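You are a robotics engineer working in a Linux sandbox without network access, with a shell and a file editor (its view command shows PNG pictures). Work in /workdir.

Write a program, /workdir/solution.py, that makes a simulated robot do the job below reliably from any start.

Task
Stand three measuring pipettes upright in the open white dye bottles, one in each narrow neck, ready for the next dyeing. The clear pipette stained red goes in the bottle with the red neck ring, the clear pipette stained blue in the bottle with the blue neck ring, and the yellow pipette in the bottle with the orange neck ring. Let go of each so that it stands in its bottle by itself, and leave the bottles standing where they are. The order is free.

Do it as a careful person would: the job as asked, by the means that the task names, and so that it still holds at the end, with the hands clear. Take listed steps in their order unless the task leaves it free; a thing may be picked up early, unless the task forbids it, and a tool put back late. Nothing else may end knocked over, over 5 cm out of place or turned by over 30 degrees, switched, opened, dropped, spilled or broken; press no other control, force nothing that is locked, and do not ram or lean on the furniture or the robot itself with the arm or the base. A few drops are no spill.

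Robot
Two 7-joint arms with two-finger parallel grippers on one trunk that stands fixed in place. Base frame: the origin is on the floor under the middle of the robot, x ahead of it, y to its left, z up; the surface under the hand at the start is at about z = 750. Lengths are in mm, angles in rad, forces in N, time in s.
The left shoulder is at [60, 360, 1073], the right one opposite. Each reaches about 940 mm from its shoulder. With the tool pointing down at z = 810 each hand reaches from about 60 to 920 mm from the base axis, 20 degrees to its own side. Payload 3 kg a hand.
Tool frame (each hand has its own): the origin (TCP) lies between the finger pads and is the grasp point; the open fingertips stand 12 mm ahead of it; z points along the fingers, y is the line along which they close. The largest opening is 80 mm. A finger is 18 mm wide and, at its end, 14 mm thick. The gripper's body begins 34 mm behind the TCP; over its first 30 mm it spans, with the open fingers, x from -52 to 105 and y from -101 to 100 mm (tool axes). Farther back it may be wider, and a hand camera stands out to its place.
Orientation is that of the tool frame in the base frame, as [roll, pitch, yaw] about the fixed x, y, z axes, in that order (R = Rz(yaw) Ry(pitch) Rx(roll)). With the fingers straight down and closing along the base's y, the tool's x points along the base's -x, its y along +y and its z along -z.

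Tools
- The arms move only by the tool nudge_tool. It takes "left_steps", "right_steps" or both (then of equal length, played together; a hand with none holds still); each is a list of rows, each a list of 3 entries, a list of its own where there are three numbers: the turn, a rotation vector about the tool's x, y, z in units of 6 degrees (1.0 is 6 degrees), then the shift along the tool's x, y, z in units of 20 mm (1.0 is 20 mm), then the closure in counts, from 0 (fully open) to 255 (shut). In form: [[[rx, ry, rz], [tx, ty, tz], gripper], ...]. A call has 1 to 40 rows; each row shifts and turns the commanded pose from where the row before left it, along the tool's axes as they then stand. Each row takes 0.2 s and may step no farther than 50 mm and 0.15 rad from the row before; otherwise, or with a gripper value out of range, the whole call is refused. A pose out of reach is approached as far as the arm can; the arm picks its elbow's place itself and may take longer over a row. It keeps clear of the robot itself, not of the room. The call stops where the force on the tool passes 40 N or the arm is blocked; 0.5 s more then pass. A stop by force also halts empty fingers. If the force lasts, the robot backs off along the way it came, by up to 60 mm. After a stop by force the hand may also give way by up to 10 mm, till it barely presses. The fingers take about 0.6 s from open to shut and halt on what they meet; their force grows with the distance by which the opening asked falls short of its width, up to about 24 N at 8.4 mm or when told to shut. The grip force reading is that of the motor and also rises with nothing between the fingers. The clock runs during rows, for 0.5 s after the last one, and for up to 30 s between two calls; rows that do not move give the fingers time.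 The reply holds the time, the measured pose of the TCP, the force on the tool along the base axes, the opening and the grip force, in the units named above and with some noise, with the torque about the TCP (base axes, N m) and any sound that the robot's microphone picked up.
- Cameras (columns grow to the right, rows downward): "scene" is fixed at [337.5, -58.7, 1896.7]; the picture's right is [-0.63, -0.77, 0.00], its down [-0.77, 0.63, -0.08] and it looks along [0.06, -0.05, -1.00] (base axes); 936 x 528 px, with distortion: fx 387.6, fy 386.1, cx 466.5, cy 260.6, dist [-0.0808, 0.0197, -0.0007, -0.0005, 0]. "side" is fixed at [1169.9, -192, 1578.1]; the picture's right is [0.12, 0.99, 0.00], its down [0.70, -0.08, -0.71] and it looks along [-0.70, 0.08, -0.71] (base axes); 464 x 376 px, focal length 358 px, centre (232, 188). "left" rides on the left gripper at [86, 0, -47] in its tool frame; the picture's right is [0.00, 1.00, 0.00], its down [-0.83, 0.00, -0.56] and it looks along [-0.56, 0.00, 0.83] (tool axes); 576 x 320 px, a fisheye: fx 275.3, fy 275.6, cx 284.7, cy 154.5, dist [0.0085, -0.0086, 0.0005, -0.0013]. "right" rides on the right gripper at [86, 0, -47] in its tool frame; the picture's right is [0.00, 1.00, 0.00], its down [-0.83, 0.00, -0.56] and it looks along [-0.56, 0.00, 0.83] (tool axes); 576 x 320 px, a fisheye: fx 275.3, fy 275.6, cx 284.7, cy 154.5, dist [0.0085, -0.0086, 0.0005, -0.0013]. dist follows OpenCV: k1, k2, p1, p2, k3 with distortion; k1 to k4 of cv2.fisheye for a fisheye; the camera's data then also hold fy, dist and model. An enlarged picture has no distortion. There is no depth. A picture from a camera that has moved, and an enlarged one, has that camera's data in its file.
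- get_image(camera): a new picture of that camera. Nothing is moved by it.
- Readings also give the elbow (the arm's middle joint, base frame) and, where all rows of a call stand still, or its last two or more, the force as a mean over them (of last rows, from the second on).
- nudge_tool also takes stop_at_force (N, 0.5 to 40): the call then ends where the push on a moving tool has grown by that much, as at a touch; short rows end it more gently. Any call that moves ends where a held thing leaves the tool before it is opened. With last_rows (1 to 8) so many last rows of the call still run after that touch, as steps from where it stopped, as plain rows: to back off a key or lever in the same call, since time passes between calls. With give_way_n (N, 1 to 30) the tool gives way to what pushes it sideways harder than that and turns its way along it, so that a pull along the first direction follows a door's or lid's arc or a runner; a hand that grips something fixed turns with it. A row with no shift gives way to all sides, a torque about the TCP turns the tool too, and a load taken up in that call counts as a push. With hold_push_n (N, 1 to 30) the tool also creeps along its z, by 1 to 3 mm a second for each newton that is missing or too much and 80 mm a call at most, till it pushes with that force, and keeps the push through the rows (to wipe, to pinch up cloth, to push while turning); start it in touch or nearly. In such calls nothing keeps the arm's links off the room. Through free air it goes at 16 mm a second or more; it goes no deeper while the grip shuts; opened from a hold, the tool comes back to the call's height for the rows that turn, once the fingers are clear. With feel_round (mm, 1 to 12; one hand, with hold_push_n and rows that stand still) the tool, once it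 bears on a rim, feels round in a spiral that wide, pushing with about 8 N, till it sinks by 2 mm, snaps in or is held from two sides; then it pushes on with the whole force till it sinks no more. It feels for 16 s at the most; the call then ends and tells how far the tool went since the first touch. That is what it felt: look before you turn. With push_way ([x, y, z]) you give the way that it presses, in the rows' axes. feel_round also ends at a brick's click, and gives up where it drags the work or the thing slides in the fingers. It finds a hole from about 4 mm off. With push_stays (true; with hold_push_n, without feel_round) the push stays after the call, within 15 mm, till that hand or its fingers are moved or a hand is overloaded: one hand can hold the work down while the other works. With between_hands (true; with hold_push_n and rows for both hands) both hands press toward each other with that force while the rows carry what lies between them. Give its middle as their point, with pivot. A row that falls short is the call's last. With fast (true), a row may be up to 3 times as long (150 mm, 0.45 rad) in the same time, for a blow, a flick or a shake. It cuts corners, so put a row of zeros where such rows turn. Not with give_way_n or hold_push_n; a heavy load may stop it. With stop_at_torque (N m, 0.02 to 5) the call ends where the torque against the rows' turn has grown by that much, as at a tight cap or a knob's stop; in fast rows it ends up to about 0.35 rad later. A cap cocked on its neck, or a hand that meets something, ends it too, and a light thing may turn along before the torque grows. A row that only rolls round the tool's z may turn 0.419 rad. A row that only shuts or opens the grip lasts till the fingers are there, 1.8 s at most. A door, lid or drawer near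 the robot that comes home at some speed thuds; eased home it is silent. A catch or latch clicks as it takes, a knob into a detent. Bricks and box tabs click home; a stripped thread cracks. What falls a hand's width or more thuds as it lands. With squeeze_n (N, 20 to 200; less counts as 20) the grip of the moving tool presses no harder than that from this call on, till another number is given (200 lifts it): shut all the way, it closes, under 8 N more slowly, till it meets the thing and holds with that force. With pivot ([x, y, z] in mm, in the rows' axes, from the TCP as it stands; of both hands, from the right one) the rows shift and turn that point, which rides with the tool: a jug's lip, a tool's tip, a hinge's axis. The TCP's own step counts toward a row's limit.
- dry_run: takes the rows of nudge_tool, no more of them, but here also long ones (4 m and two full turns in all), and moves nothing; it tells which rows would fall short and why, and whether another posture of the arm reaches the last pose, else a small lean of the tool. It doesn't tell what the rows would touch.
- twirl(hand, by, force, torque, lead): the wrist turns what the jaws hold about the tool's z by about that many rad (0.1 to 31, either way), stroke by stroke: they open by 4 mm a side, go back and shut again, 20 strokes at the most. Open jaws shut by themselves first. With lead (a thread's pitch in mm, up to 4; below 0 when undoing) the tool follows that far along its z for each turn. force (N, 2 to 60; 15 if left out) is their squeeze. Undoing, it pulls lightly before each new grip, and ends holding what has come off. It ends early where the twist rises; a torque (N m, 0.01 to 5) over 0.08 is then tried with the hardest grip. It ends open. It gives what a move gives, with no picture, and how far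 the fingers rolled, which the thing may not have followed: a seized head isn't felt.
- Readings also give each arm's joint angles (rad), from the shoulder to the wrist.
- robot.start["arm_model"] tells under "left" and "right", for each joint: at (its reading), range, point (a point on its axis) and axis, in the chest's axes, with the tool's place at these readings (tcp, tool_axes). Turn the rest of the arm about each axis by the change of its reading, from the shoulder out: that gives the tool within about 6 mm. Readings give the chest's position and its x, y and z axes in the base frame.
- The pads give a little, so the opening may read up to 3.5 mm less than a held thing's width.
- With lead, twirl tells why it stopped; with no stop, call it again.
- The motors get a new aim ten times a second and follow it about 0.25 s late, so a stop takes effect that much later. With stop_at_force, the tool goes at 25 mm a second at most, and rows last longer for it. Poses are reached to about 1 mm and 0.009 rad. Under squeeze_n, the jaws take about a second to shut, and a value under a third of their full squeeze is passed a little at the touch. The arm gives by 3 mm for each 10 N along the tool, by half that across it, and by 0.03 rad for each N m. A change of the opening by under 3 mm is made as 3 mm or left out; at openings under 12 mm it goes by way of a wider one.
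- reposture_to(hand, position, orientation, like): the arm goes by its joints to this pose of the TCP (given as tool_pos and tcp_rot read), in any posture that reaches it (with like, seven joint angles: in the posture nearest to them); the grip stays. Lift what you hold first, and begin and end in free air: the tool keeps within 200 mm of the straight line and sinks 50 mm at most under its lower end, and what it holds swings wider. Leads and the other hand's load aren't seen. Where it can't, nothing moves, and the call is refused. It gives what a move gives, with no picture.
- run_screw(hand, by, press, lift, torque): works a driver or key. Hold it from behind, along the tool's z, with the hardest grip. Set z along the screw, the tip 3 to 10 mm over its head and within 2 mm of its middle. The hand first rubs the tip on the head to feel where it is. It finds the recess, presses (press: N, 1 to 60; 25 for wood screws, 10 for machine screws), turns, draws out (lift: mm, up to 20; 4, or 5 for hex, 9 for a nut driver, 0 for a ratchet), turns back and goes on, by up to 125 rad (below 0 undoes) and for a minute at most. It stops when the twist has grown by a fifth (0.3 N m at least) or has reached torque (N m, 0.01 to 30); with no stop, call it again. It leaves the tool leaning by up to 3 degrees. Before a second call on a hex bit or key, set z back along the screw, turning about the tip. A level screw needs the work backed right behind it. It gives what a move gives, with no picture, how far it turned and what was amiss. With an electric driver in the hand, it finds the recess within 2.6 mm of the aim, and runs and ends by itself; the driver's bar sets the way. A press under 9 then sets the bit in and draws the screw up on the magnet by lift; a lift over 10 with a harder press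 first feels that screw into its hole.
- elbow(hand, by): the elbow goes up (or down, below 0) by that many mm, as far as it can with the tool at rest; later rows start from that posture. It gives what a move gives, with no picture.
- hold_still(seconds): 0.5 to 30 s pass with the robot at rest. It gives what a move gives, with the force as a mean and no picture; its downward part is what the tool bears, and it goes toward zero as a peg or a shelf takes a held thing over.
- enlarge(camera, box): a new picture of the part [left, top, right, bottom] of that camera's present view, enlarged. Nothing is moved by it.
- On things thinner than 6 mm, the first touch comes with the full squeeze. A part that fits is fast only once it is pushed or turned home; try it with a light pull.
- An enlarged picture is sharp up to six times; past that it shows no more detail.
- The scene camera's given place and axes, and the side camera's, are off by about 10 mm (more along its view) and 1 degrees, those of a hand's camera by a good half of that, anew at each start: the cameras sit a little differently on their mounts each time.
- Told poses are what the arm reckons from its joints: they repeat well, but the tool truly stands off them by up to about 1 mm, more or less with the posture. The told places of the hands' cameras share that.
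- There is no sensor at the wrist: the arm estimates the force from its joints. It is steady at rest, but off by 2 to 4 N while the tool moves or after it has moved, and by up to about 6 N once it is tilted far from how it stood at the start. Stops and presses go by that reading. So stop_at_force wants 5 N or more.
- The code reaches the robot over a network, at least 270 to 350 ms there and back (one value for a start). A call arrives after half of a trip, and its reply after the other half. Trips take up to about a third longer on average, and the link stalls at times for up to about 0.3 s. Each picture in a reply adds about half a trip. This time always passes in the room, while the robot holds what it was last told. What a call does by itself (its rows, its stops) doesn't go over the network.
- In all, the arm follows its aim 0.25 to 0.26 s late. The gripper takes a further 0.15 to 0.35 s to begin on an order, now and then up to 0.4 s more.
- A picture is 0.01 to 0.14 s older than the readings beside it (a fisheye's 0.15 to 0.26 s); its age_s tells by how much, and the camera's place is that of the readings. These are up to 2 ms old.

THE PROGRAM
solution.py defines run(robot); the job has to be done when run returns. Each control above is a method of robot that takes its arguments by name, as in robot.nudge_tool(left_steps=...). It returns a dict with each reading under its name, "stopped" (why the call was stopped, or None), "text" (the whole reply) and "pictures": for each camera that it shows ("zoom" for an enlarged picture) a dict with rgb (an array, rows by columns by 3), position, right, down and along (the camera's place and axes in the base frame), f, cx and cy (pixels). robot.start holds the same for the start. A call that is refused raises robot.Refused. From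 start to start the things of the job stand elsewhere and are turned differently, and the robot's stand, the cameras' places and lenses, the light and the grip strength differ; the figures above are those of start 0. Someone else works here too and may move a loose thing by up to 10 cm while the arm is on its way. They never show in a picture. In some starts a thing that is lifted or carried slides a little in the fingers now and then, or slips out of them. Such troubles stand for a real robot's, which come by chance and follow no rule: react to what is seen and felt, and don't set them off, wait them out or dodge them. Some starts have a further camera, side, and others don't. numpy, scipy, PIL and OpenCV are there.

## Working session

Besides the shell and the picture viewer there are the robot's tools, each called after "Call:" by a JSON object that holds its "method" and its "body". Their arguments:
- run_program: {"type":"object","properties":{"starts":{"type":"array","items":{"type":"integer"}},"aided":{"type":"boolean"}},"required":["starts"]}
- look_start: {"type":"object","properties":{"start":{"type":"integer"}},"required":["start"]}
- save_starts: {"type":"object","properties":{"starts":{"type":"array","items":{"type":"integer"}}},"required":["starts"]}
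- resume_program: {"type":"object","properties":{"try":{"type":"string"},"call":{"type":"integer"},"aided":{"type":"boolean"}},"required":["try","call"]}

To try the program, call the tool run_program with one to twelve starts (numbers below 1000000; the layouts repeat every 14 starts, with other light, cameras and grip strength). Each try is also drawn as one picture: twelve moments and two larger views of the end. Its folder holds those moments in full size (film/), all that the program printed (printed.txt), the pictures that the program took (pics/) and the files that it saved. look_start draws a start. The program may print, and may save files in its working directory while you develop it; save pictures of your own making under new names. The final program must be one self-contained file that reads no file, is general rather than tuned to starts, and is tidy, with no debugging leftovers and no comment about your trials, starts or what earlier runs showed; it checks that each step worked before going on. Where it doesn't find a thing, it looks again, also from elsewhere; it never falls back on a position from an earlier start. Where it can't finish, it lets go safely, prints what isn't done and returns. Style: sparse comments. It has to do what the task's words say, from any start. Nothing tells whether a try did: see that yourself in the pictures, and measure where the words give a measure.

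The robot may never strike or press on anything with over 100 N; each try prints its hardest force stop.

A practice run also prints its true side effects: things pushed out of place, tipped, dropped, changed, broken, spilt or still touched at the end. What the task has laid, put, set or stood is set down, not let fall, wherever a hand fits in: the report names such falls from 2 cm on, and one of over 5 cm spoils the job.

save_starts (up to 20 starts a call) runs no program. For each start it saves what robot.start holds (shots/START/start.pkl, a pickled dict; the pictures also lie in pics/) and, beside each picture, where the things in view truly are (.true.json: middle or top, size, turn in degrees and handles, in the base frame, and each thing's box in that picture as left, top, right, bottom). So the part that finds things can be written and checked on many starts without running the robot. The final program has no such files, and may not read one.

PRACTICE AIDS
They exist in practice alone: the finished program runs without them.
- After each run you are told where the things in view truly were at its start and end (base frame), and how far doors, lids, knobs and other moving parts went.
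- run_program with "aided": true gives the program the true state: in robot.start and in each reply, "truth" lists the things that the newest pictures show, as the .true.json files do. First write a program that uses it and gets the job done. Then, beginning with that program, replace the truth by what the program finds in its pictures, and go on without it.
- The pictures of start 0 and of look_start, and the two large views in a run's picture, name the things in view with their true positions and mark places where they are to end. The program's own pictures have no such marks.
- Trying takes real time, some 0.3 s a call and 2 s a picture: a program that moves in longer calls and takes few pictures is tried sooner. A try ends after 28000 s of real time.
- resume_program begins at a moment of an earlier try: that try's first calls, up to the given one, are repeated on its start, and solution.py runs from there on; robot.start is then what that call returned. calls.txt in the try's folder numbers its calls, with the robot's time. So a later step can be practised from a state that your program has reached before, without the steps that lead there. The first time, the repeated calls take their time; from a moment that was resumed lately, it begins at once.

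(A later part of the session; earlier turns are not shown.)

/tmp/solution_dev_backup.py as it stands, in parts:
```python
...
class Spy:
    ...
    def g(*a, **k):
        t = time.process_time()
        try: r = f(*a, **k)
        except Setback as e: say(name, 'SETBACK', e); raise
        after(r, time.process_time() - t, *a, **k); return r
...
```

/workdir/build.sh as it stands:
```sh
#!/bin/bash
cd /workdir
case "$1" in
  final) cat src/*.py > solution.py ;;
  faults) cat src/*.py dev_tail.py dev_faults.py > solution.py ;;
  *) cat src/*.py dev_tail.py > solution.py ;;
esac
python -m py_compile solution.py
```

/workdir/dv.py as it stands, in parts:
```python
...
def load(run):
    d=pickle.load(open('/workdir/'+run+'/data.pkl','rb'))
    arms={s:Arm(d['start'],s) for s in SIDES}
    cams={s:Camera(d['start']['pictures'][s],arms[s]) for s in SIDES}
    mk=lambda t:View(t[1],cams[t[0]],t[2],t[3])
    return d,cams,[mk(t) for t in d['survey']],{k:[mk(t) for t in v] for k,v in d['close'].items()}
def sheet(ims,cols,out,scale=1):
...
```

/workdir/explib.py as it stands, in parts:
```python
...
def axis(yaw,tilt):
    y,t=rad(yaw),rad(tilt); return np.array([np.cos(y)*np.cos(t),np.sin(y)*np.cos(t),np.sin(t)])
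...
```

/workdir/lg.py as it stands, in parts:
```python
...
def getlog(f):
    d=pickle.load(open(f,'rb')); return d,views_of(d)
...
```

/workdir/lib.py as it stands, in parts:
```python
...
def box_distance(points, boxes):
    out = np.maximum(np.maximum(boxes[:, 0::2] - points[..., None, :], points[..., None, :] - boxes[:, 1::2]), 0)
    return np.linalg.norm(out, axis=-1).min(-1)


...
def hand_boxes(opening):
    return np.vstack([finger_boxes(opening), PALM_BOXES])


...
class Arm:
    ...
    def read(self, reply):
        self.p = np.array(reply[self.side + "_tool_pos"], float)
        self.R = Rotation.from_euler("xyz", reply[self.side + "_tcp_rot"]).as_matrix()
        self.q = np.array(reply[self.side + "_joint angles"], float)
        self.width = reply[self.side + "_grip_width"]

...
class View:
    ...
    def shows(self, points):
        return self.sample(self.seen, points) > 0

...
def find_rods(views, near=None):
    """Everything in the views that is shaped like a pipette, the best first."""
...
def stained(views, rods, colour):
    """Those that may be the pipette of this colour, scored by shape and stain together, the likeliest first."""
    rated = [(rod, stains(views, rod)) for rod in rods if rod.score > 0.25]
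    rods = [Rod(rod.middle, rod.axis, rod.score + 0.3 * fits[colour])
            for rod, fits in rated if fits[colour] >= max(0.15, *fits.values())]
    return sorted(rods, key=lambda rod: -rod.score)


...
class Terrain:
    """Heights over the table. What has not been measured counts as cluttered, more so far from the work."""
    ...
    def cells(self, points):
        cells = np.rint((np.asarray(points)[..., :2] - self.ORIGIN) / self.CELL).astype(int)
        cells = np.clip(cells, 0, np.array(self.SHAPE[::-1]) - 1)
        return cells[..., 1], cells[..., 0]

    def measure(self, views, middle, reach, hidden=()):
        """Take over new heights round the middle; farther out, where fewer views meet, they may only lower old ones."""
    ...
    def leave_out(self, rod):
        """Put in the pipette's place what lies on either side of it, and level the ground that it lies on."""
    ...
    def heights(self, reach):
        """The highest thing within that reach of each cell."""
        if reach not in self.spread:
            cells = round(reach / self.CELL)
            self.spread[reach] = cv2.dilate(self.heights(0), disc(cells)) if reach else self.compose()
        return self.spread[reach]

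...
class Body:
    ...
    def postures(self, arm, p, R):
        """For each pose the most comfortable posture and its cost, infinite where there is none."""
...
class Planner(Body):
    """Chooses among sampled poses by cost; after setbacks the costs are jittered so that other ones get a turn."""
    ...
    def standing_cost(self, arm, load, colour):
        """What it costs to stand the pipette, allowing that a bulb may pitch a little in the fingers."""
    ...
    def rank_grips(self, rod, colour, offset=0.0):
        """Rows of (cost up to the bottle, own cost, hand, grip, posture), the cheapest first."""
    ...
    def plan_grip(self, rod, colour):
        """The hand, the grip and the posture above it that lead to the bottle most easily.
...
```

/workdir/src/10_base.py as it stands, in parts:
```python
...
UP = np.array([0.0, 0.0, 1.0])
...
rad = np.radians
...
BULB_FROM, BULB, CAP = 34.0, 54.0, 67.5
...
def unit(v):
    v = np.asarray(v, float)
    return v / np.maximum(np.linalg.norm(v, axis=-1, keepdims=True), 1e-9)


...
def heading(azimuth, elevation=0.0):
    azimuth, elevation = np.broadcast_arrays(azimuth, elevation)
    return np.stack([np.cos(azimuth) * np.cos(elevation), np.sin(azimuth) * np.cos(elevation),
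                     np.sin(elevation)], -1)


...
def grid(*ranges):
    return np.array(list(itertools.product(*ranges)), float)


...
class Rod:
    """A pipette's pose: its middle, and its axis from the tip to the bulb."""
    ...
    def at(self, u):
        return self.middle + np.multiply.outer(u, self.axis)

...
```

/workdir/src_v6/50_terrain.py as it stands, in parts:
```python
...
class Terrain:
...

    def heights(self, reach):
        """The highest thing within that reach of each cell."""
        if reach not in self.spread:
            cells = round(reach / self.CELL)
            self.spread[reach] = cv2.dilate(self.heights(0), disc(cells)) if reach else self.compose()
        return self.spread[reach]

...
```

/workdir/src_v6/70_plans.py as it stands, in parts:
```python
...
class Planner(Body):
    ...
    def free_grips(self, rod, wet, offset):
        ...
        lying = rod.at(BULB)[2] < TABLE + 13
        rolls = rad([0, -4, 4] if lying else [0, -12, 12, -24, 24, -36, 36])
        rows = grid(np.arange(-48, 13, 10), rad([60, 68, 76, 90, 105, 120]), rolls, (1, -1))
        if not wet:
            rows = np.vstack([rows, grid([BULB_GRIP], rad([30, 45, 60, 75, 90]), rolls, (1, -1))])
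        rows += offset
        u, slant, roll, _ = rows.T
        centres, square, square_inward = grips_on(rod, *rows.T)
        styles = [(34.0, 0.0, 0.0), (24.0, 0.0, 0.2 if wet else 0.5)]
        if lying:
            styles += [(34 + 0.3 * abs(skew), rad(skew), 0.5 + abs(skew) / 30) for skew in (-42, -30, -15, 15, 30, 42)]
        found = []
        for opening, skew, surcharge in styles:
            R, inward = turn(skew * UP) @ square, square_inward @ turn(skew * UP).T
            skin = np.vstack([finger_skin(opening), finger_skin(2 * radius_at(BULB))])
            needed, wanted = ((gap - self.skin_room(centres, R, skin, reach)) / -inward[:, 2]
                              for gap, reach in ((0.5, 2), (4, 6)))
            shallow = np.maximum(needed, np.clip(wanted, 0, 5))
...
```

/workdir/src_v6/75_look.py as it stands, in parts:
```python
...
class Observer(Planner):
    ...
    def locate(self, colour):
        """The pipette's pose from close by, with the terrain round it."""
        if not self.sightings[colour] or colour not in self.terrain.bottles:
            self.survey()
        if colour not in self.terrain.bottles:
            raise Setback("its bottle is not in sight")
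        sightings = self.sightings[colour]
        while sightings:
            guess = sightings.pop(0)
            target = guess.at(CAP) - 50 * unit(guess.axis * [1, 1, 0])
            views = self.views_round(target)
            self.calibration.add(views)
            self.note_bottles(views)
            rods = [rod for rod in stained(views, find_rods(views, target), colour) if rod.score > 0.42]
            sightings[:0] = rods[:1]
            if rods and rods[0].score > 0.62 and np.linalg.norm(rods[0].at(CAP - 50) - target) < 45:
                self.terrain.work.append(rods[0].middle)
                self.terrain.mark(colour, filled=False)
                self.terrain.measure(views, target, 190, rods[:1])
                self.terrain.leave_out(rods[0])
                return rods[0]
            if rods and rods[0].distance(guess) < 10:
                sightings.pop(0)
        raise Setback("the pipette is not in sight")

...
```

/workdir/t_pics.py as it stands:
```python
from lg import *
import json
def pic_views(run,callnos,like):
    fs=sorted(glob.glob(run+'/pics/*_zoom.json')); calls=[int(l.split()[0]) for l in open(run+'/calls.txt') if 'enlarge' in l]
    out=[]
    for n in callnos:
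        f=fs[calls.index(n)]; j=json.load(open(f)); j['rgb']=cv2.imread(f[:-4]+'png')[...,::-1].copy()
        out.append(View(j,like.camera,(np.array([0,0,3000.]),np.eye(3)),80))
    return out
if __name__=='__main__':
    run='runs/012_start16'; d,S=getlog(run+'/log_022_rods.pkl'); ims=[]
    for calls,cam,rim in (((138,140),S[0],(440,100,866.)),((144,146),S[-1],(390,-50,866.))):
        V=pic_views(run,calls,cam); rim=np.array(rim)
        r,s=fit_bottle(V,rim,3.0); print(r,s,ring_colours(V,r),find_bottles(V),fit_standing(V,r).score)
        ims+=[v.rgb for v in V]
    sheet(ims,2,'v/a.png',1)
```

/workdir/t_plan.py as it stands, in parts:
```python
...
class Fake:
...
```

View /workdir/runs/036_start449/pics/124_zoom.png

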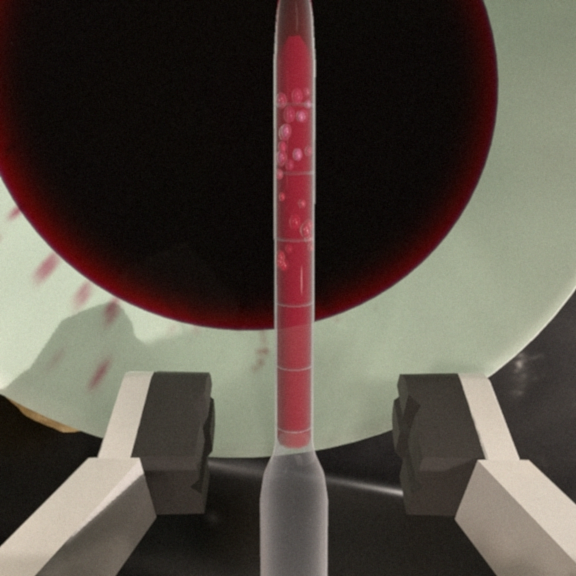

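```bash
cd /workdir && export OMP_NUM_THREADS=1 OPENBLAS_NUM_THREADS=1; cat > t_449b.py <<'E'
from t_pics import *
d,S=getlog('runs/035_start449/log_022_rods.pkl')
run='runs/034_start449'
ims=[]
def show(T,c):
    h=T.heights(0); r,cc=T.cells([c-110,c+110]); w=h[r[0]:r[1],cc[0]:cc[1]]
    im=cv2.applyColorMap(np.clip((w-745)*255/75,0,255).astype(np.uint8),cv2.COLORMAP_TURBO)[...,::-1]
    return cv2.resize(im,None,fx=3,fy=3,interpolation=cv2.INTER_NEAREST)
V=pic_views(run,(77,79,81,83,85,87),S[-1])
print([v.position.round() for v in V])
rod=stained(V,find_rods(V,np.array([790,5,810.])),'red')[0]; print(rod.middle,rod.axis,rod.score)
T=Terrain(); T.work=[rod.middle]; target=rod.at(CAP)-50*unit(rod.axis*[1,1,0])
T.measure(V,target,190,[rod]); c=np.array([830.,-4]); ims.append(show(T,c)); T.leave_out(rod); ims.append(show(T,c))
for f in sorted(glob.glob('runs/03[015]_*/terr_*.pkl')):
    t=pickle.load(open(f,'rb'))
    if t['colour']=='red' and t['rod'][0][2]>790:
        T=Terrain(); T.measured=t['measured'].astype(np.float32); T.work=t['work']; ims.append(show(T,t['rod'][0][:2]+[23,-4]))
sheet(ims[:20],5,'v/a.png',0.8)
E
python t_449b.py
```

```text
[array([ 707.,   60., 1128.]), array([ 795., -101., 1128.]), array([ 889.,   63., 1126.]), array([ 793.,  162., 1104.]), array([ 662.,  -74., 1105.]), array([ 641.,    4., 1105.])]
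[805.87  -0.2  802.36] [-0.82  0.41  0.4 ] 0.860990113476334
```

View /workdir/v/a.png

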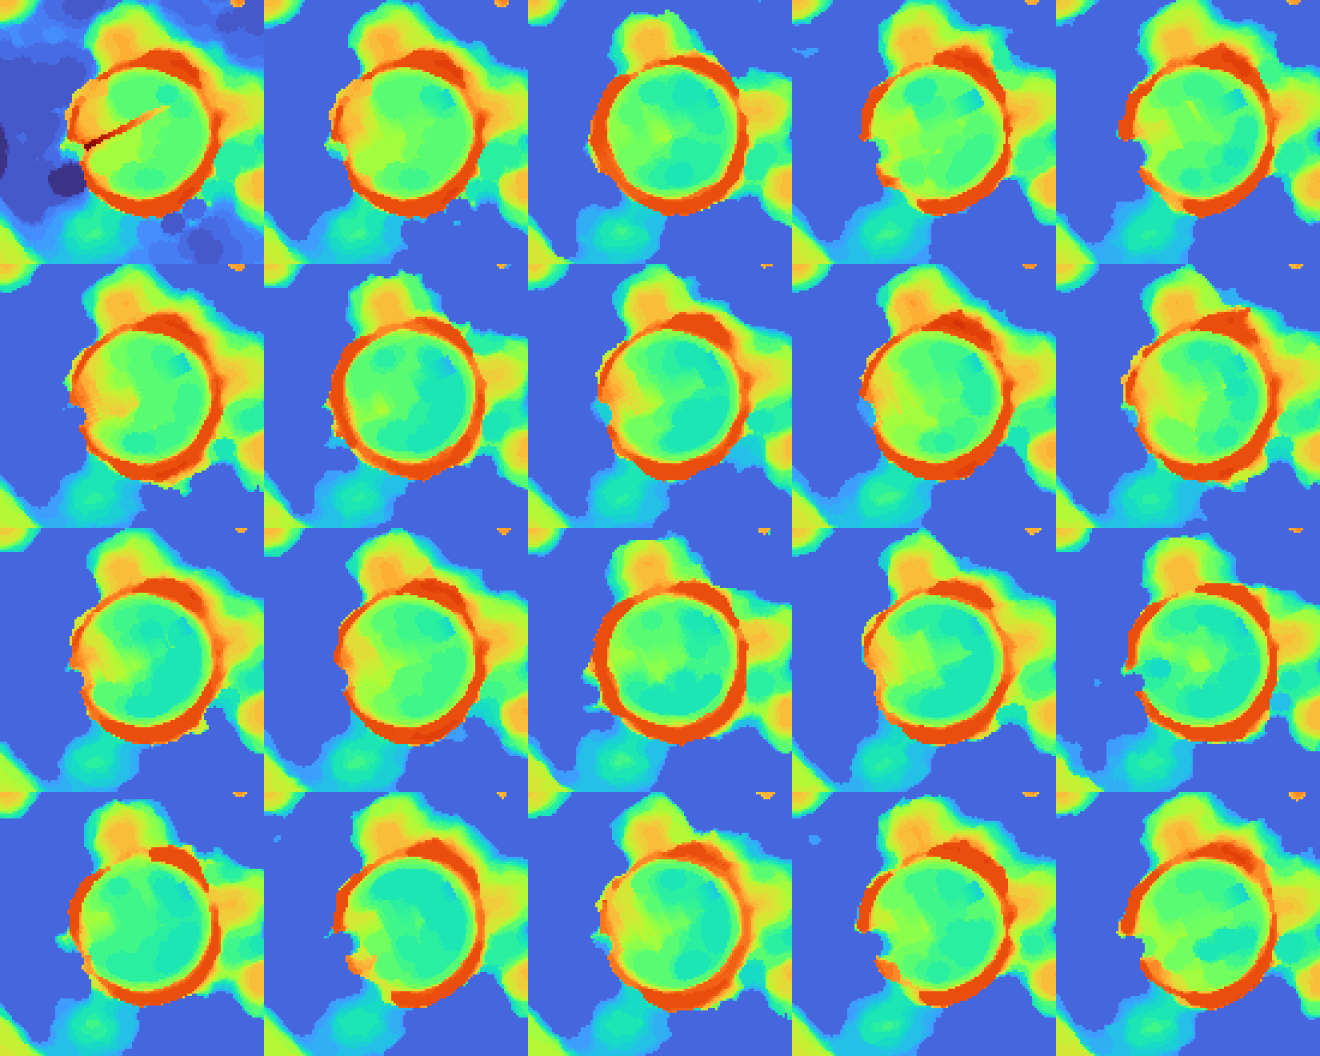

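```bash
cd /workdir && export OMP_NUM_THREADS=1 OPENBLAS_NUM_THREADS=1; cat t_plan3.py; echo ------; cat t_take.py | head -30; python - <<'E'
import json,glob
for s in (0,1,2,10):
    T={}
    for f in glob.glob(f'shots/{s}/pics/*.true.json'):
        for t in json.load(open(f))['things']: T[t['name'],tuple(t['centre'])]=t
    print(s,[(k,t.get('size'),t.get('foot_top_z')) for k,t in T.items() if 'red-stained pipette'==k[0] or 'bowl' in k[0] and k[1][0]>650])
E
```

```text
from t_plan import *
ims=[]
for run in RUNS:
    P,out=setup(run)
    for n,(m,a,H) in out.items():
        if n[0]!='y': continue
        r=Rod(m,a); P.terrain.measured=H.copy(); P.terrain.leave_out(r)
        U,V=np.meshgrid(np.arange(-200,240,1.),np.arange(-200,200,1.))
        l=across(a)[0]; pts=m+U[...,None]*unit(a*[1,1,0])+V[...,None]*l
        h=P.terrain.heights(0)[P.terrain.cells(pts)]
        im=cv2.applyColorMap(np.clip((h-747)*2.2,0,255).astype(np.uint8),cv2.COLORMAP_TURBO)[...,::-1].copy()
        im[np.isnan(P.terrain.measured[P.terrain.cells(pts)])]//=2
        cv2.line(im,(200-74,200),(274,200),(255,255,255),1); cv2.circle(im,(256,200),3,(255,255,255))
        cv2.rectangle(im,(256-21,98),(256+21,302),(255,255,255))
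        ims.append(im)
        print(run,r.at(BULB),r.axis)
sheet(ims,3,'v/a.png')
------
from t_plan import *
def restore(f):
    d0=pickle.load(open('runs/009_start5/data.pkl','rb')); P=Planner(Fake(d0['start']))
    T=pickle.load(open(f,'rb')); t=P.terrain; t.measured=T['measured'].astype(np.float32); t.bottles=T['bottles']; t.work=T['work']; t.filled=T['filled']
    for s,a in T['arms'].items():
        A=P.arms[s]; A.p,A.R,A.q,A.width,A.opening=(a[k] for k in ('p','R','q','width','opening')); A.load=a['load'] and Rod(*a['load'])
    return P,T
def why(self,giver,load,hold,grips):
    taker=self.other(giver); path=hold.p+way_out(load)@hold.R.T
    out,reached=giver.inverse(path[[2,-1]],hold.R,[hold.q]*2)
    print('  giver: grips',len(grips[2]),'reached',reached,'own',own_gap(giver,out),'link',self.link_room(giver,out),'palm',self.skin_room(path,hold.R[None],PALM_SKIN,6))
    if not len(grips[2]): return
    p,R=hold.p+grips[0]@hold.R.T,hold.R@grips[1]; q,cost=self.postures(taker,p,R)
    seated=p-(SEATED-hold.depth)*UP
    low,r1=taker.inverse(seated,R,q,rounds=12); high,r2=taker.inverse(p+100*hold.R@load.axis,R,q,rounds=12)
    gap=np.min([arms_gap(taker,own,giver,other[None],hands=False) for own,other in ((q,hold.q),(high,hold.q),(q,out[0]),(q,out[1]))],axis=0)
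    print(np.column_stack([cost,grips[2],r1,r2,gap,self.link_room(taker,low),self.skin_room(seated,R,PALM_SKIN,6),R[:,:,2]]))
if __name__=='__main__':
  for f in sys.argv[1:]:
    P,T=restore(f); g=P.arms[T['giver']]; print(f,T['colour'],T['depth'],'u',g.load.place_of(np.zeros(3)),g.q)
    why(P,g,g.load,Hold(0,g.p,g.R,g.q,T['depth']),P.taking_grips(g,g.load,T['colour'],T['depth']))
    pl=P.plan_standing(g,g.load,T['colour']); print('  standing',pl and (pl.cost,pl.depth))
0 [(('red-stained pipette', (707.0, -148.0, 801.0)), [148.0, 10.0, 13.0], [765.0, 837.0])]
1 [(('red-stained pipette', (807.0, 1.0, 801.0)), [148.0, 10.0, 13.0], [765.0, 837.0])]
2 [(('red-stained pipette', (757.0, 2.0, 801.0)), [148.0, 10.0, 13.0], [765.0, 837.0])]
10 [(('red-stained pipette', (807.0, 2.0, 801.0)), [148.0, 10.0, 13.0], [765.0, 837.0])]
```

```bash
cd /workdir && export OMP_NUM_THREADS=1 OPENBLAS_NUM_THREADS=1; cat > t_rim.py <<'E'
from t_plan import *
import time
d0=pickle.load(open('runs/009_start5/data.pkl','rb'))
def planner(t):
    P=Planner(Fake(d0['start'])); T=P.terrain
    T.measured=t['measured'].astype(np.float32); T.bottles=t['bottles']; T.work=t['work']; T.filled=t['filled']
    for arm in P.arms.values():
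        spot=arm.shoulder+[330,np.sign(arm.shoulder[1])*180,170]; R=np.diag([-1.,1,-1])
        arm.q=P.postures(arm,spot[None],R[None])[0][0]; arm.p,arm.R=spot,R
    return P
az=rad(np.arange(0,360,2))
def bowl(c): return np.vstack([c+r*heading(az)+(z-c[2])*UP for r,z in ((60,807),(57.5,807.5),(55.5,800),(53.5,792),(51,784))])
def gap(g,B): return min(box_distance((B-(g.p-s*g.inward))@g.R,hand_boxes(g.opening)).min() for s in (0,6,12,24))
files=[f for f in sorted(glob.glob(sys.argv[1] if len(sys.argv)>1 else 'runs/0[23][0-9]_*/terr_*.pkl'))]
for f in files:
    t=pickle.load(open(f,'rb'))
    if not isinstance(t,dict) or t.get('colour')!='red' or t['rod'][1][2]<0.3: continue
    rod=Rod(*t['rod']); true=np.round((rod.middle-[7,1,0])/50)*50+[7,1.5,0]; B=bowl(np.append(true[:2]+[26,-3],800))
    P=planner(t); t0=time.process_time()
    rows=P.rank_grips(rod,'red')
    try: arm,g,q=P.plan_grip(rod,'red')
    except Setback as e: print(f,e); continue
    tot=[r[0] for r in rows if r[3].kind==g.kind and r[2] is arm]
    print(f[5:18],true[:2],arm.side[0],'u=%d a=%.0f flip=%d roll=%.0f open=%.0f cost %.2f total %.1f'%(g.kind[0],np.degrees(g.kind[1]),g.kind[2],np.degrees(np.arcsin(g.R[2,1])),g.opening,g.cost,min(tot,default=-1)),'true gap %.1f'%gap(g,B),'%.0fs'%(time.process_time()-t0),flush=True)
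E
time timeout 570 python t_rim.py 'runs/0[23][0-9]_*/terr_*.pkl' > /tmp/rim_before.txt; cat /tmp/rim_before.txt
```

```text
020_start100/ [757.    1.5] r u=-8 a=76 flip=1 roll=-11 open=24 cost 2.08 total 6.0 true gap 4.3 16s
020_start101/ [757.    1.5] r u=-18 a=68 flip=1 roll=-0 open=24 cost 0.41 total 5.4 true gap 5.5 7s
020_start102/ [757.    1.5] r u=-8 a=76 flip=1 roll=-11 open=24 cost 2.06 total 6.0 true gap 2.9 15s
020_start103/ [707.  -48.5] r u=-18 a=76 flip=1 roll=11 open=24 cost 0.55 total 4.6 true gap 7.8 13s
020_start104/ [757.   51.5] r u=-18 a=68 flip=1 roll=-11 open=24 cost 2.27 total 6.7 true gap 2.5 22s
020_start105/ [757.    1.5] r u=-8 a=76 flip=1 roll=-11 open=24 cost 1.69 total 5.6 true gap 2.0 13s
020_start106/ [707.    1.5] r u=-18 a=76 flip=1 roll=-0 open=24 cost 0.57 total 4.5 true gap 7.4 22s
020_start107/ [707.    1.5] r u=-18 a=76 flip=1 roll=-0 open=24 cost 0.20 total 4.1 true gap 7.4 11s
023_start200/ [757.    1.5] r u=-18 a=68 flip=1 roll=-0 open=34 cost 0.73 total 5.6 true gap 5.7 15s
023_start201/ [707.  -48.5] r u=-18 a=76 flip=1 roll=0 open=24 cost 0.39 total 4.3 true gap 6.8 13s
023_start202/ [757.   51.5] l u=-18 a=68 flip=1 roll=0 open=34 cost 1.12 total 5.9 true gap 7.6 11s
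023_start203/ [757.    1.5] r u=-18 a=68 flip=1 roll=-0 open=24 cost 0.39 total 5.3 true gap 6.1 13s
024_start201/ [707.  -48.5] r u=-18 a=76 flip=1 roll=0 open=24 cost 0.31 total 4.2 true gap 7.1 12s
024_start204/ [707.    1.5] r u=-18 a=76 flip=1 roll=0 open=24 cost 0.61 total 4.5 true gap 9.1 12s
024_start204/ [707.    1.5] r u=-18 a=76 flip=1 roll=0 open=24 cost 0.60 total 4.5 true gap 8.8 13s
024_start205/ [707.    1.5] r u=-18 a=76 flip=1 roll=0 open=24 cost 0.87 total 4.8 true gap 7.7 14s
026_start308/ [ 707.  -148.5] r u=-18 a=76 flip=1 roll=-0 open=24 cost 0.83 total 4.8 true gap 8.0 13s
026_start309/ [807.    1.5] r u=-18 a=60 flip=1 roll=-11 open=24 cost 2.59 total 8.4 true gap 2.6 2s
026_start310/ [757.    1.5] r u=-18 a=76 flip=1 roll=-11 open=24 cost 1.87 total 5.8 true gap 3.5 11s
026_start312/ [757.    1.5] r u=-18 a=68 flip=1 roll=-0 open=24 cost 0.22 total 5.2 true gap 5.4 8s
026_start313/ [707.  -48.5] r u=-18 a=76 flip=1 roll=0 open=24 cost 0.21 total 4.1 true gap 6.6 7s
026_start318/ [807.    1.5] r u=-13 a=60 flip=1 roll=-11 open=24 cost 2.65 total -1.0 true gap 2.7 1s
026_start318/ [807.    1.5] r u=-18 a=60 flip=1 roll=-11 open=24 cost 2.48 total 8.4 true gap 3.7 4s
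026_start319/ [707.    1.5] r u=-18 a=76 flip=1 roll=0 open=24 cost 0.20 total 4.1 true gap 6.8 13s
026_start321/ [807.    1.5] r u=-28 a=56 flip=1 roll=-11 open=24 cost 2.82 total -1.0 true gap 2.4 4s
026_start321/ [807.    1.5] r u=-18 a=60 flip=1 roll=-11 open=24 cost 2.29 total 8.2 true gap 2.8 2s
029_start351/ [807.    1.5] l u=12 a=56 flip=1 roll=11 open=24 cost 2.84 total -1.0 true gap 5.2 3s
030_start364/ [ 707.  -148.5] r u=-18 a=76 flip=1 roll=-0 open=24 cost 0.34 total 4.3 true gap 7.9 8s
030_start365/ [807.    1.5] r u=-18 a=60 flip=1 roll=-11 open=24 cost 2.65 total 8.5 true gap 2.5 4s
030_start374/ [807.    1.5] r u=-18 a=60 flip=1 roll=-11 open=24 cost 2.25 total 8.0 true gap 1.6 4s
030_start377/ [807.    1.5] l u=12 a=56 flip=1 roll=11 open=24 cost 2.86 total -1.0 true gap 7.0 3s
030_start378/ [ 707.  -148.5] r u=-18 a=76 flip=1 roll=0 open=24 cost 0.82 total 4.8 true gap 6.6 11s
030_start379/ [807.    1.5] l u=12 a=56 flip=1 roll=11 open=24 cost 2.87 total -1.0 true gap 7.1 6s
030_start388/ [807.    1.5] r u=-23 a=60 flip=1 roll=-11 open=24 cost 2.62 total -1.0 true gap 3.0 5s
030_start391/ [807.    1.5] r u=-8 a=64 flip=1 roll=-11 open=24 cost 2.45 total -1.0 true gap 4.9 6s
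030_start393/ [807.    1.5] r u=-13 a=60 flip=1 roll=-11 open=24 cost 2.94 total -1.0 true gap 3.0 2s
030_start402/ [807.    1.5] r u=-8 a=64 flip=-1 roll=11 open=24 cost 2.53 total -1.0 true gap 4.6 7s
031_start406/ [ 707.  -148.5] r u=-18 a=76 flip=1 roll=0 open=24 cost 0.20 total 4.2 true gap 7.3 8s
031_start407/ [807.    1.5] r u=-13 a=60 flip=1 roll=-11 open=24 cost 2.57 total -1.0 true gap 2.4 2s
031_start411/ [707.  -48.5] r u=-18 a=76 flip=1 roll=0 open=24 cost 0.43 total 4.4 true gap 8.3 9s
031_start412/ [757.   51.5] r u=-18 a=68 flip=1 roll=-11 open=24 cost 2.00 total 6.4 true gap 3.3 19s
031_start416/ [807.    1.5] r u=-13 a=60 flip=1 roll=-11 open=24 cost 2.51 total -1.0 true gap 0.7 3s
031_start419/ [807.    1.5] l u=17 a=60 flip=1 roll=0 open=24 cost 2.00 total -1.0 true gap 0.0 3s
031_start421/ [807.    1.5] r u=-18 a=60 flip=1 roll=-11 open=24 cost 2.61 total 8.4 true gap 2.0 4s
031_start430/ [807.    1.5] r u=-18 a=60 flip=1 roll=-11 open=24 cost 2.60 total 8.4 true gap 2.3 4s
031_start433/ [807.    1.5] r u=-18 a=60 flip=1 roll=-11 open=24 cost 2.01 total 7.8 true gap 2.6 2s
031_start435/ [807.    1.5] r u=-8 a=60 flip=-1 roll=11 open=24 cost 2.75 total 8.7 true gap 4.5 3s
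035_start449/ [807.    1.5] r u=-8 a=60 flip=-1 roll=11 open=24 cost 2.69 total 8.6 true gap 5.6 3s
real	6m47.902s
user	6m28.893s
sys	0m18.753s
```

```bash
cd /workdir && export OMP_NUM_THREADS=1 OPENBLAS_NUM_THREADS=1; python - <<'E'
p='src/50_terrain.py'; s=open(p).read()
s=s.replace('''    def heights(self, reach):
''','''    def mend_rim(self, rod):
        """A pipette that leans in a bowl hides part of the rim; draw that on from the part that shows."""
        circles = grid(*[np.arange(-44, 45, 2)] * 2, np.arange(44, 73, 2)) + [*rod.middle[:2], 0]
        spokes = heading(rad(np.arange(0, 360, 10)))[:, :2]
        tops = np.column_stack([self.measured[self.cells(circles[:, :2] + circles[:, 2:] * spoke)] for spoke in spokes])
        raised = (tops > rod.middle[2]).mean(1)
        if raised.max() > 0.6:
            best = raised > raised.max() - 0.08
            x, y, radius = circles[best].mean(0)
            rim = np.abs(np.hypot(self.x - x, self.y - y) - radius) < 3
            self.measured[rim] = np.fmax(self.measured[rim], np.nanmedian(tops[best]))
            self.changed()

    def heights(self, reach):
''')
open(p,'w').write(s)
p='src/75_look.py'; s=open(p).read()
s=s.replace('''                self.terrain.leave_out(rods[0])
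''','''                self.terrain.leave_out(rods[0])
                self.terrain.mend_rim(rods[0])
''')
open(p,'w').write(s)
E
awk 'length>120 {print FILENAME": "FNR}' src/*.py
cat > t_mend.py <<'E'
from t_pics import *
import time
d,S=getlog('runs/035_start449/log_022_rods.pkl')
ims=[]
def show(T,c,true):
    h=T.heights(0); r,cc=T.cells([c-90,c+90]); w=h[r[0]:r[1],cc[0]:cc[1]]
    im=cv2.applyColorMap(np.clip((w-745)*255/75,0,255).astype(np.uint8),cv2.COLORMAP_TURBO)[...,::-1]
    im=cv2.resize(im,None,fx=3,fy=3,interpolation=cv2.INTER_NEAREST).copy()
    o=T.ORIGIN+2*np.array([cc[0],r[0]])-1
    cv2.circle(im,tuple(int(v) for v in (true-o)*1.5),90,(255,255,255),1); return im
V=pic_views('runs/034_start449',(77,79,81,83,85,87),S[-1])
rod=stained(V,find_rods(V,np.array([790,5,810.])),'red')[0]
T=Terrain(); T.work=[rod.middle]; T.measure(V,rod.at(CAP)-50*unit(rod.axis*[1,1,0]),190,[rod]); T.leave_out(rod)
t=pickle.load(open('runs/035_start449/terr_088.pkl','rb')); t['measured']=np.where(np.isnan(T.measured),t['measured'],T.measured); t['rod']=(rod.middle,rod.axis,rod.score)
import os; os.makedirs('runs/039_off449',exist_ok=True); pickle.dump(t,open('runs/039_off449/terr_001.pkl','wb'))
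changed=0
for f in sorted(glob.glob('runs/0[23][0-9]_*/terr_*.pkl'))[::-1]:
    t=pickle.load(open(f,'rb'))
    if not isinstance(t,dict) or 'colour' not in t: continue
    T=Terrain(); T.measured=t['measured'].astype(np.float32); T.work=t['work']; rod=Rod(*t['rod']); before=T.measured.copy()
    t0=time.process_time(); T.mend_rim(rod); dt=time.process_time()-t0
    n=(np.nan_to_num(T.measured)-np.nan_to_num(before)>1).sum()
    if t['colour']=='red' and rod.axis[2]>0.3:
        true=np.round((rod.middle-[7,1,0])/50)*50+[7,1.5,0]; ims.append(show(T,true[:2]+[26,-3],true[:2]+[26,-3]))
        if n==0: print('unchanged',f)
    elif n: print('changed',f,t['colour'],rod.middle,n)
print(dt,len(ims)); sheet(ims[:30],6,'v/a.png',0.8)
E
python t_mend.py
```

```text
0.04616490000000084 49
```

View /workdir/v/a.png

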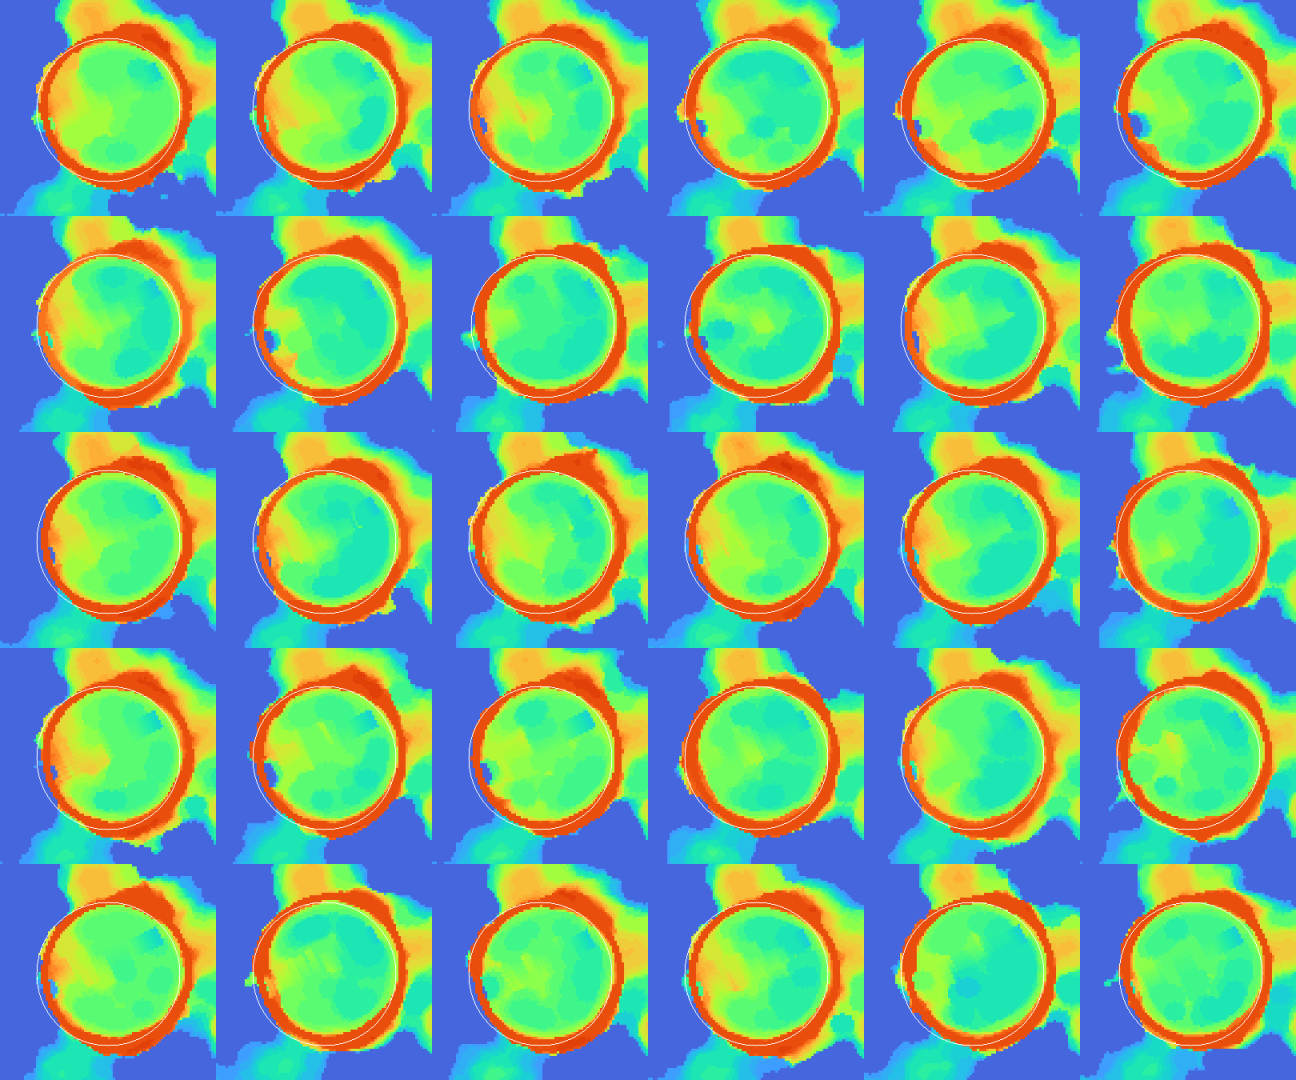

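```bash
cd /workdir && export OMP_NUM_THREADS=1 OPENBLAS_NUM_THREADS=1; python - <<'E'
import pickle,glob
for f in glob.glob('runs/00[89]_*/data.pkl'):
    d=pickle.load(open(f,'rb'))
    print(f,{(t['name'][:12],tuple(t['centre']),tuple(t.get('size',())),tuple(t.get('foot_top_z',()))) for t in d['truth'] if t['name']=='red-stained pipette' or 'bowl' in t['name'] and 700<t['centre'][0]<860 and abs(t['centre'][1])<200})
p='src/50_terrain.py'; s=open(p).read()
old=s[s.index('        raised = (tops > rod.middle[2]).mean(1)'):s.index('    def heights(self, reach):')]
new='''        raised = (tops > rod.middle[2]).mean(1)
        best = raised > raised.max() - 0.08
        level = np.median(np.nan_to_num(tops[best]))
        if level > rod.middle[2] and (np.abs(tops[best] - level) < 3).mean() > 0.5:
            x, y, radius = circles[best].mean(0)
            rim = np.abs(np.hypot(self.x - x, self.y - y) - radius) < 3
            self.measured[rim] = np.fmax(self.measured[rim], level)
            self.changed()

'''
open(p,'w').write(s.replace(old,new))
E
python t_mend.py
```

```text
runs/008_start10/data.pkl {('red-stained ', (807.0, 2.0, 801.0), (148.0, 10.0, 13.0), (765.0, 837.0)), ('plastic bowl', (840.0, -4.0, 780.0), (121.0, 119.0, 55.0), (753.0, 808.0))}
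runs/009_start9/data.pkl {('plastic bowl', (740.0, -4.0, 780.0), (121.0, 119.0, 55.0), (753.0, 808.0)), ('red-stained ', (707.0, 2.0, 801.0), (148.0, 10.0, 13.0), (765.0, 837.0))}
runs/009_start5/data.pkl {('red-stained ', (707.0, -49.0, 801.0), (148.0, 10.0, 13.0), (765.0, 837.0)), ('plastic bowl', (740.0, -54.0, 780.0), (121.0, 119.0, 55.0), (753.0, 808.0))}
runs/009_start2/data.pkl {('plastic bowl', (790.0, -4.0, 780.0), (121.0, 119.0, 55.0), (753.0, 808.0)), ('red-stained ', (757.0, 2.0, 801.0), (148.0, 10.0, 13.0), (765.0, 837.0))}
runs/009_start6/data.pkl {('red-stained ', (757.0, 51.0, 801.0), (148.0, 10.0, 13.0), (765.0, 837.0)), ('plastic bowl', (790.0, 46.0, 780.0), (121.0, 119.0, 55.0), (753.0, 808.0))}
runs/009_start12/data.pkl {('plastic bowl', (790.0, -4.0, 780.0), (121.0, 119.0, 55.0), (753.0, 808.0)), ('red-stained ', (757.0, 2.0, 801.0), (148.0, 10.0, 13.0), (765.0, 837.0))}
0.04472647000000052 49
```

```bash
cd /workdir && export OMP_NUM_THREADS=1 OPENBLAS_NUM_THREADS=1; python - <<'E'
s=open('t_rim.py').read()
s=s.replace("B=bowl(np.append(true[:2]+[26,-3],800))","B=bowl(np.append(true[:2]+[33,-5.5],800)); B2=bowl(np.append(true[:2]+[30,-1.5],800))")
s=s.replace("    P=planner(t); t0","    if true[0]<750: continue\n    P=planner(t); P.terrain.mend_rim(rod); t0")
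s=s.replace("    rows=P.rank_grips(rod,'red')\n","")
s=s.replace("    tot=[r[0] for r in rows if r[3].kind==g.kind and r[2] is arm]\n","    tot=[P.standing_cost(arm,g.load,'red')]\n")
s=s.replace("'true gap %.1f'%gap(g,B)","'gap %.1f %.1f'%(gap(g,B),gap(g,B2))")
open('t_rim.py','w').write(s)
E
time timeout 570 python t_rim.py 'runs/0[23][0-9]_*/terr_*.pkl' > /tmp/rim_after.txt; cat /tmp/rim_after.txt
```

```text
020_start100/ [757.    1.5] r u=-8 a=76 flip=1 roll=-11 open=24 cost 2.08 total 3.3 gap 2.6 1.8 8s
020_start101/ [757.    1.5] r u=-18 a=68 flip=1 roll=-0 open=24 cost 0.41 total 4.0 gap 2.9 2.8 5s
020_start102/ [757.    1.5] r u=-8 a=76 flip=1 roll=-11 open=24 cost 2.06 total 3.3 gap 1.3 0.9 7s
020_start104/ [757.   51.5] r u=-18 a=68 flip=1 roll=-11 open=24 cost 2.27 total 3.7 gap 0.0 0.0 11s
020_start105/ [757.    1.5] r u=-18 a=76 flip=1 roll=-11 open=24 cost 1.82 total 3.3 gap 1.3 1.0 6s
023_start200/ [757.    1.5] r u=-18 a=68 flip=1 roll=-0 open=34 cost 0.73 total 3.9 gap 5.1 4.6 6s
023_start202/ [757.   51.5] l u=-18 a=68 flip=1 roll=0 open=34 cost 1.12 total 4.0 gap 5.6 5.3 5s
023_start203/ [757.    1.5] r u=-18 a=68 flip=1 roll=-0 open=24 cost 0.39 total 4.0 gap 4.2 4.1 7s
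026_start309/ [807.    1.5] r u=-18 a=60 flip=1 roll=-11 open=24 cost 2.59 total 4.6 gap 0.0 0.0 1s
026_start310/ [757.    1.5] r u=-18 a=76 flip=1 roll=-11 open=24 cost 2.10 total 3.3 gap 0.8 0.6 8s
026_start312/ [757.    1.5] r u=-18 a=68 flip=1 roll=-0 open=24 cost 0.22 total 4.0 gap 3.2 3.2 4s
026_start318/ [807.    1.5] r u=-13 a=60 flip=1 roll=-11 open=24 cost 2.65 total 4.8 gap 2.8 2.8 1s
026_start318/ [807.    1.5] r u=-18 a=60 flip=1 roll=-11 open=24 cost 2.48 total 4.6 gap 0.2 0.0 2s
026_start321/ [807.    1.5] r u=-13 a=60 flip=1 roll=-11 open=24 cost 2.80 total 4.8 gap 2.8 2.8 2s
026_start321/ [807.    1.5] r u=-18 a=60 flip=1 roll=-11 open=24 cost 2.29 total 4.5 gap 0.0 0.0 1s
029_start351/ [807.    1.5] l u=12 a=56 flip=1 roll=11 open=24 cost 2.87 total 4.6 gap 0.1 0.9 3s
030_start365/ [807.    1.5] r u=-18 a=60 flip=1 roll=-11 open=24 cost 2.65 total 4.6 gap 0.0 0.0 2s
030_start374/ [807.    1.5] r u=-18 a=60 flip=1 roll=-11 open=24 cost 2.25 total 4.5 gap 1.0 1.0 3s
030_start377/ [807.    1.5] l u=2 a=56 flip=-1 roll=-16 open=34 cost 2.31 total inf gap 2.7 3.6 4s
030_start379/ [807.    1.5] l u=2 a=56 flip=-1 roll=-22 open=24 cost 2.57 total inf gap 0.0 3.4 7s
030_start388/ [807.    1.5] r u=-23 a=60 flip=1 roll=-11 open=24 cost 2.62 total 4.4 gap 0.2 0.0 4s
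030_start391/ [807.    1.5] r u=-8 a=64 flip=1 roll=-11 open=24 cost 2.68 total 4.2 gap 3.0 3.6 4s
030_start393/ [807.    1.5] r u=-13 a=60 flip=1 roll=-11 open=24 cost 2.94 total 4.8 gap 2.7 2.7 2s
030_start402/ [807.    1.5] l u=12 a=56 flip=1 roll=11 open=34 cost 2.79 total 4.7 gap 2.5 2.9 7s
031_start407/ [807.    1.5] r u=-13 a=60 flip=1 roll=-11 open=24 cost 2.57 total 4.8 gap 3.0 2.9 2s
031_start412/ [757.   51.5] r u=-18 a=68 flip=1 roll=-11 open=24 cost 2.00 total 3.7 gap 0.0 0.0 8s
031_start416/ [807.    1.5] r u=-13 a=60 flip=1 roll=-11 open=24 cost 2.51 total 4.9 gap 1.4 1.4 3s
031_start419/ [807.    1.5] l u=17 a=60 flip=1 roll=0 open=24 cost 2.00 total 4.1 gap 0.0 0.0 3s
031_start421/ [807.    1.5] r u=-18 a=60 flip=1 roll=-11 open=24 cost 2.61 total 4.6 gap 0.0 0.0 3s
031_start430/ [807.    1.5] r u=-18 a=60 flip=1 roll=-11 open=24 cost 2.60 total 4.6 gap 0.0 0.0 3s
031_start433/ [807.    1.5] r u=-18 a=60 flip=1 roll=-11 open=24 cost 2.01 total 4.5 gap 0.0 0.0 2s
031_start435/ [807.    1.5] r u=-8 a=60 flip=-1 roll=11 open=24 cost 2.75 total 5.2 gap 1.8 2.7 2s
035_start449/ [807.    1.5] r u=-8 a=60 flip=-1 roll=11 open=24 cost 2.69 total 5.2 gap 2.1 2.6 2s
039_off449/te [807.    1.5] l u=12 a=56 flip=1 roll=11 open=24 cost 2.93 total 4.5 gap 2.1 2.9 5s
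real	2m25.003s
user	2m20.960s
sys	0m4.014s
```

```bash
cd /workdir && export OMP_NUM_THREADS=1 OPENBLAS_NUM_THREADS=1; python - <<'E'
p='src/70_plans.py'; s=open(p).read()
s=s.replace("        styles = [(34.0, 0.0, 0.0), (24.0, 0.0, 0.2 if wet else 0.5)]\n","        styles = [(34.0, 0.0, 0.0)] + ([(24.0, 0.0, 0.2), (18.0, 0.0, 0.5)] if wet else [(24.0, 0.0, 0.5)])\n")
open(p,'w').write(s)
E
time timeout 570 python t_rim.py 'runs/0[23][0-9]_*/terr_*.pkl' > /tmp/rim_after2.txt; cat /tmp/rim_after2.txt
```

```text
020_start100/ [757.    1.5] r u=-8 a=76 flip=1 roll=-11 open=18 cost 1.67 total 3.4 gap 3.0 3.0 10s
020_start101/ [757.    1.5] r u=-18 a=68 flip=1 roll=-0 open=24 cost 0.41 total 4.0 gap 2.9 2.8 6s
020_start102/ [757.    1.5] r u=-8 a=76 flip=1 roll=-11 open=18 cost 1.63 total 3.4 gap 1.1 1.1 9s
020_start104/ [757.   51.5] r u=-18 a=68 flip=1 roll=-11 open=18 cost 1.57 total 3.8 gap 1.5 1.5 11s
020_start105/ [757.    1.5] r u=-18 a=68 flip=1 roll=-11 open=18 cost 1.43 total 3.8 gap 2.0 1.7 9s
023_start200/ [757.    1.5] r u=-18 a=68 flip=1 roll=-0 open=34 cost 0.73 total 3.9 gap 5.1 4.6 7s
023_start202/ [757.   51.5] l u=-18 a=68 flip=1 roll=0 open=34 cost 1.12 total 4.0 gap 5.6 5.3 8s
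023_start203/ [757.    1.5] r u=-18 a=68 flip=1 roll=-0 open=24 cost 0.39 total 4.0 gap 4.2 4.1 9s
026_start309/ [807.    1.5] r u=-18 a=60 flip=1 roll=-11 open=24 cost 2.59 total 4.6 gap 0.0 0.0 2s
026_start310/ [757.    1.5] r u=-8 a=76 flip=1 roll=-11 open=18 cost 1.69 total 3.4 gap 1.2 1.3 8s
026_start312/ [757.    1.5] r u=-18 a=68 flip=1 roll=-0 open=24 cost 0.22 total 4.0 gap 3.2 3.2 5s
026_start318/ [807.    1.5] r u=-13 a=60 flip=1 roll=-11 open=24 cost 2.65 total 4.8 gap 2.8 2.8 2s
026_start318/ [807.    1.5] r u=-18 a=60 flip=1 roll=-11 open=18 cost 1.79 total 4.6 gap 2.4 2.4 3s
026_start321/ [807.    1.5] r u=-13 a=60 flip=1 roll=-11 open=24 cost 2.80 total 4.8 gap 2.8 2.8 2s
026_start321/ [807.    1.5] r u=-18 a=60 flip=1 roll=-11 open=24 cost 2.29 total 4.5 gap 0.0 0.0 4s
029_start351/ [807.    1.5] r u=-23 a=60 flip=1 roll=-11 open=18 cost 2.69 total 4.6 gap 1.2 0.5 3s
030_start365/ [807.    1.5] r u=-18 a=60 flip=1 roll=-11 open=18 cost 1.96 total 4.6 gap 1.5 1.6 3s
030_start374/ [807.    1.5] r u=-18 a=60 flip=1 roll=-11 open=24 cost 2.25 total 4.5 gap 1.0 1.0 3s
030_start377/ [807.    1.5] r u=-18 a=56 flip=1 roll=-11 open=18 cost 2.56 total 4.8 gap 1.5 1.2 3s
030_start379/ [807.    1.5] r u=-28 a=60 flip=1 roll=-16 open=18 cost 2.73 total 4.8 gap 2.0 0.2 6s
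030_start388/ [807.    1.5] r u=2 a=60 flip=-1 roll=11 open=18 cost 3.26 total 5.3 gap 3.9 4.7 3s
030_start391/ [807.    1.5] r u=-8 a=64 flip=-1 roll=11 open=18 cost 2.68 total 4.5 gap 5.0 5.0 5s
030_start393/ [807.    1.5] r u=-13 a=60 flip=1 roll=-11 open=24 cost 2.94 total 4.8 gap 2.7 2.7 4s
030_start402/ [807.    1.5] r u=-13 a=60 flip=1 roll=-11 open=18 cost 2.54 total 4.8 gap 4.4 4.4 4s
031_start407/ [807.    1.5] r u=-13 a=60 flip=1 roll=-11 open=24 cost 2.57 total 4.8 gap 3.0 2.9 4s
031_start412/ [757.   51.5] r u=-18 a=68 flip=1 roll=-11 open=18 cost 1.88 total 3.7 gap 2.3 2.2 10s
031_start416/ [807.    1.5] r u=2 a=60 flip=-1 roll=11 open=18 cost 3.31 total 5.2 gap 3.0 3.1 2s
031_start419/ [807.    1.5] l u=17 a=60 flip=1 roll=0 open=18 cost 1.83 total 4.1 gap 0.0 0.0 3s
031_start421/ [807.    1.5] r u=-18 a=60 flip=1 roll=-11 open=18 cost 1.92 total 4.6 gap 1.1 1.2 3s
031_start430/ [807.    1.5] r u=-18 a=60 flip=1 roll=-11 open=18 cost 1.91 total 4.6 gap 1.2 1.2 3s
031_start433/ [807.    1.5] r u=-18 a=60 flip=1 roll=-11 open=24 cost 2.01 total 4.5 gap 0.0 0.0 5s
031_start435/ [807.    1.5] r u=-8 a=60 flip=-1 roll=11 open=24 cost 2.75 total 5.2 gap 1.8 2.7 2s
035_start449/ [807.    1.5] r u=-8 a=60 flip=-1 roll=11 open=24 cost 2.69 total 5.2 gap 2.1 2.6 2s
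039_off449/te [807.    1.5] r u=2 a=60 flip=-1 roll=11 open=18 cost 3.30 total 5.2 gap 3.5 5.1 2s
real	2m46.090s
user	2m43.938s
sys	0m2.007s
```

```bash
cd /workdir && awk 'length>120 {print FILENAME": "FNR}' src/*.py; ./build.sh && df -h /workdir | tail -1
```

```text
/dev/vda        252G  7.8G   74G  10% /
```

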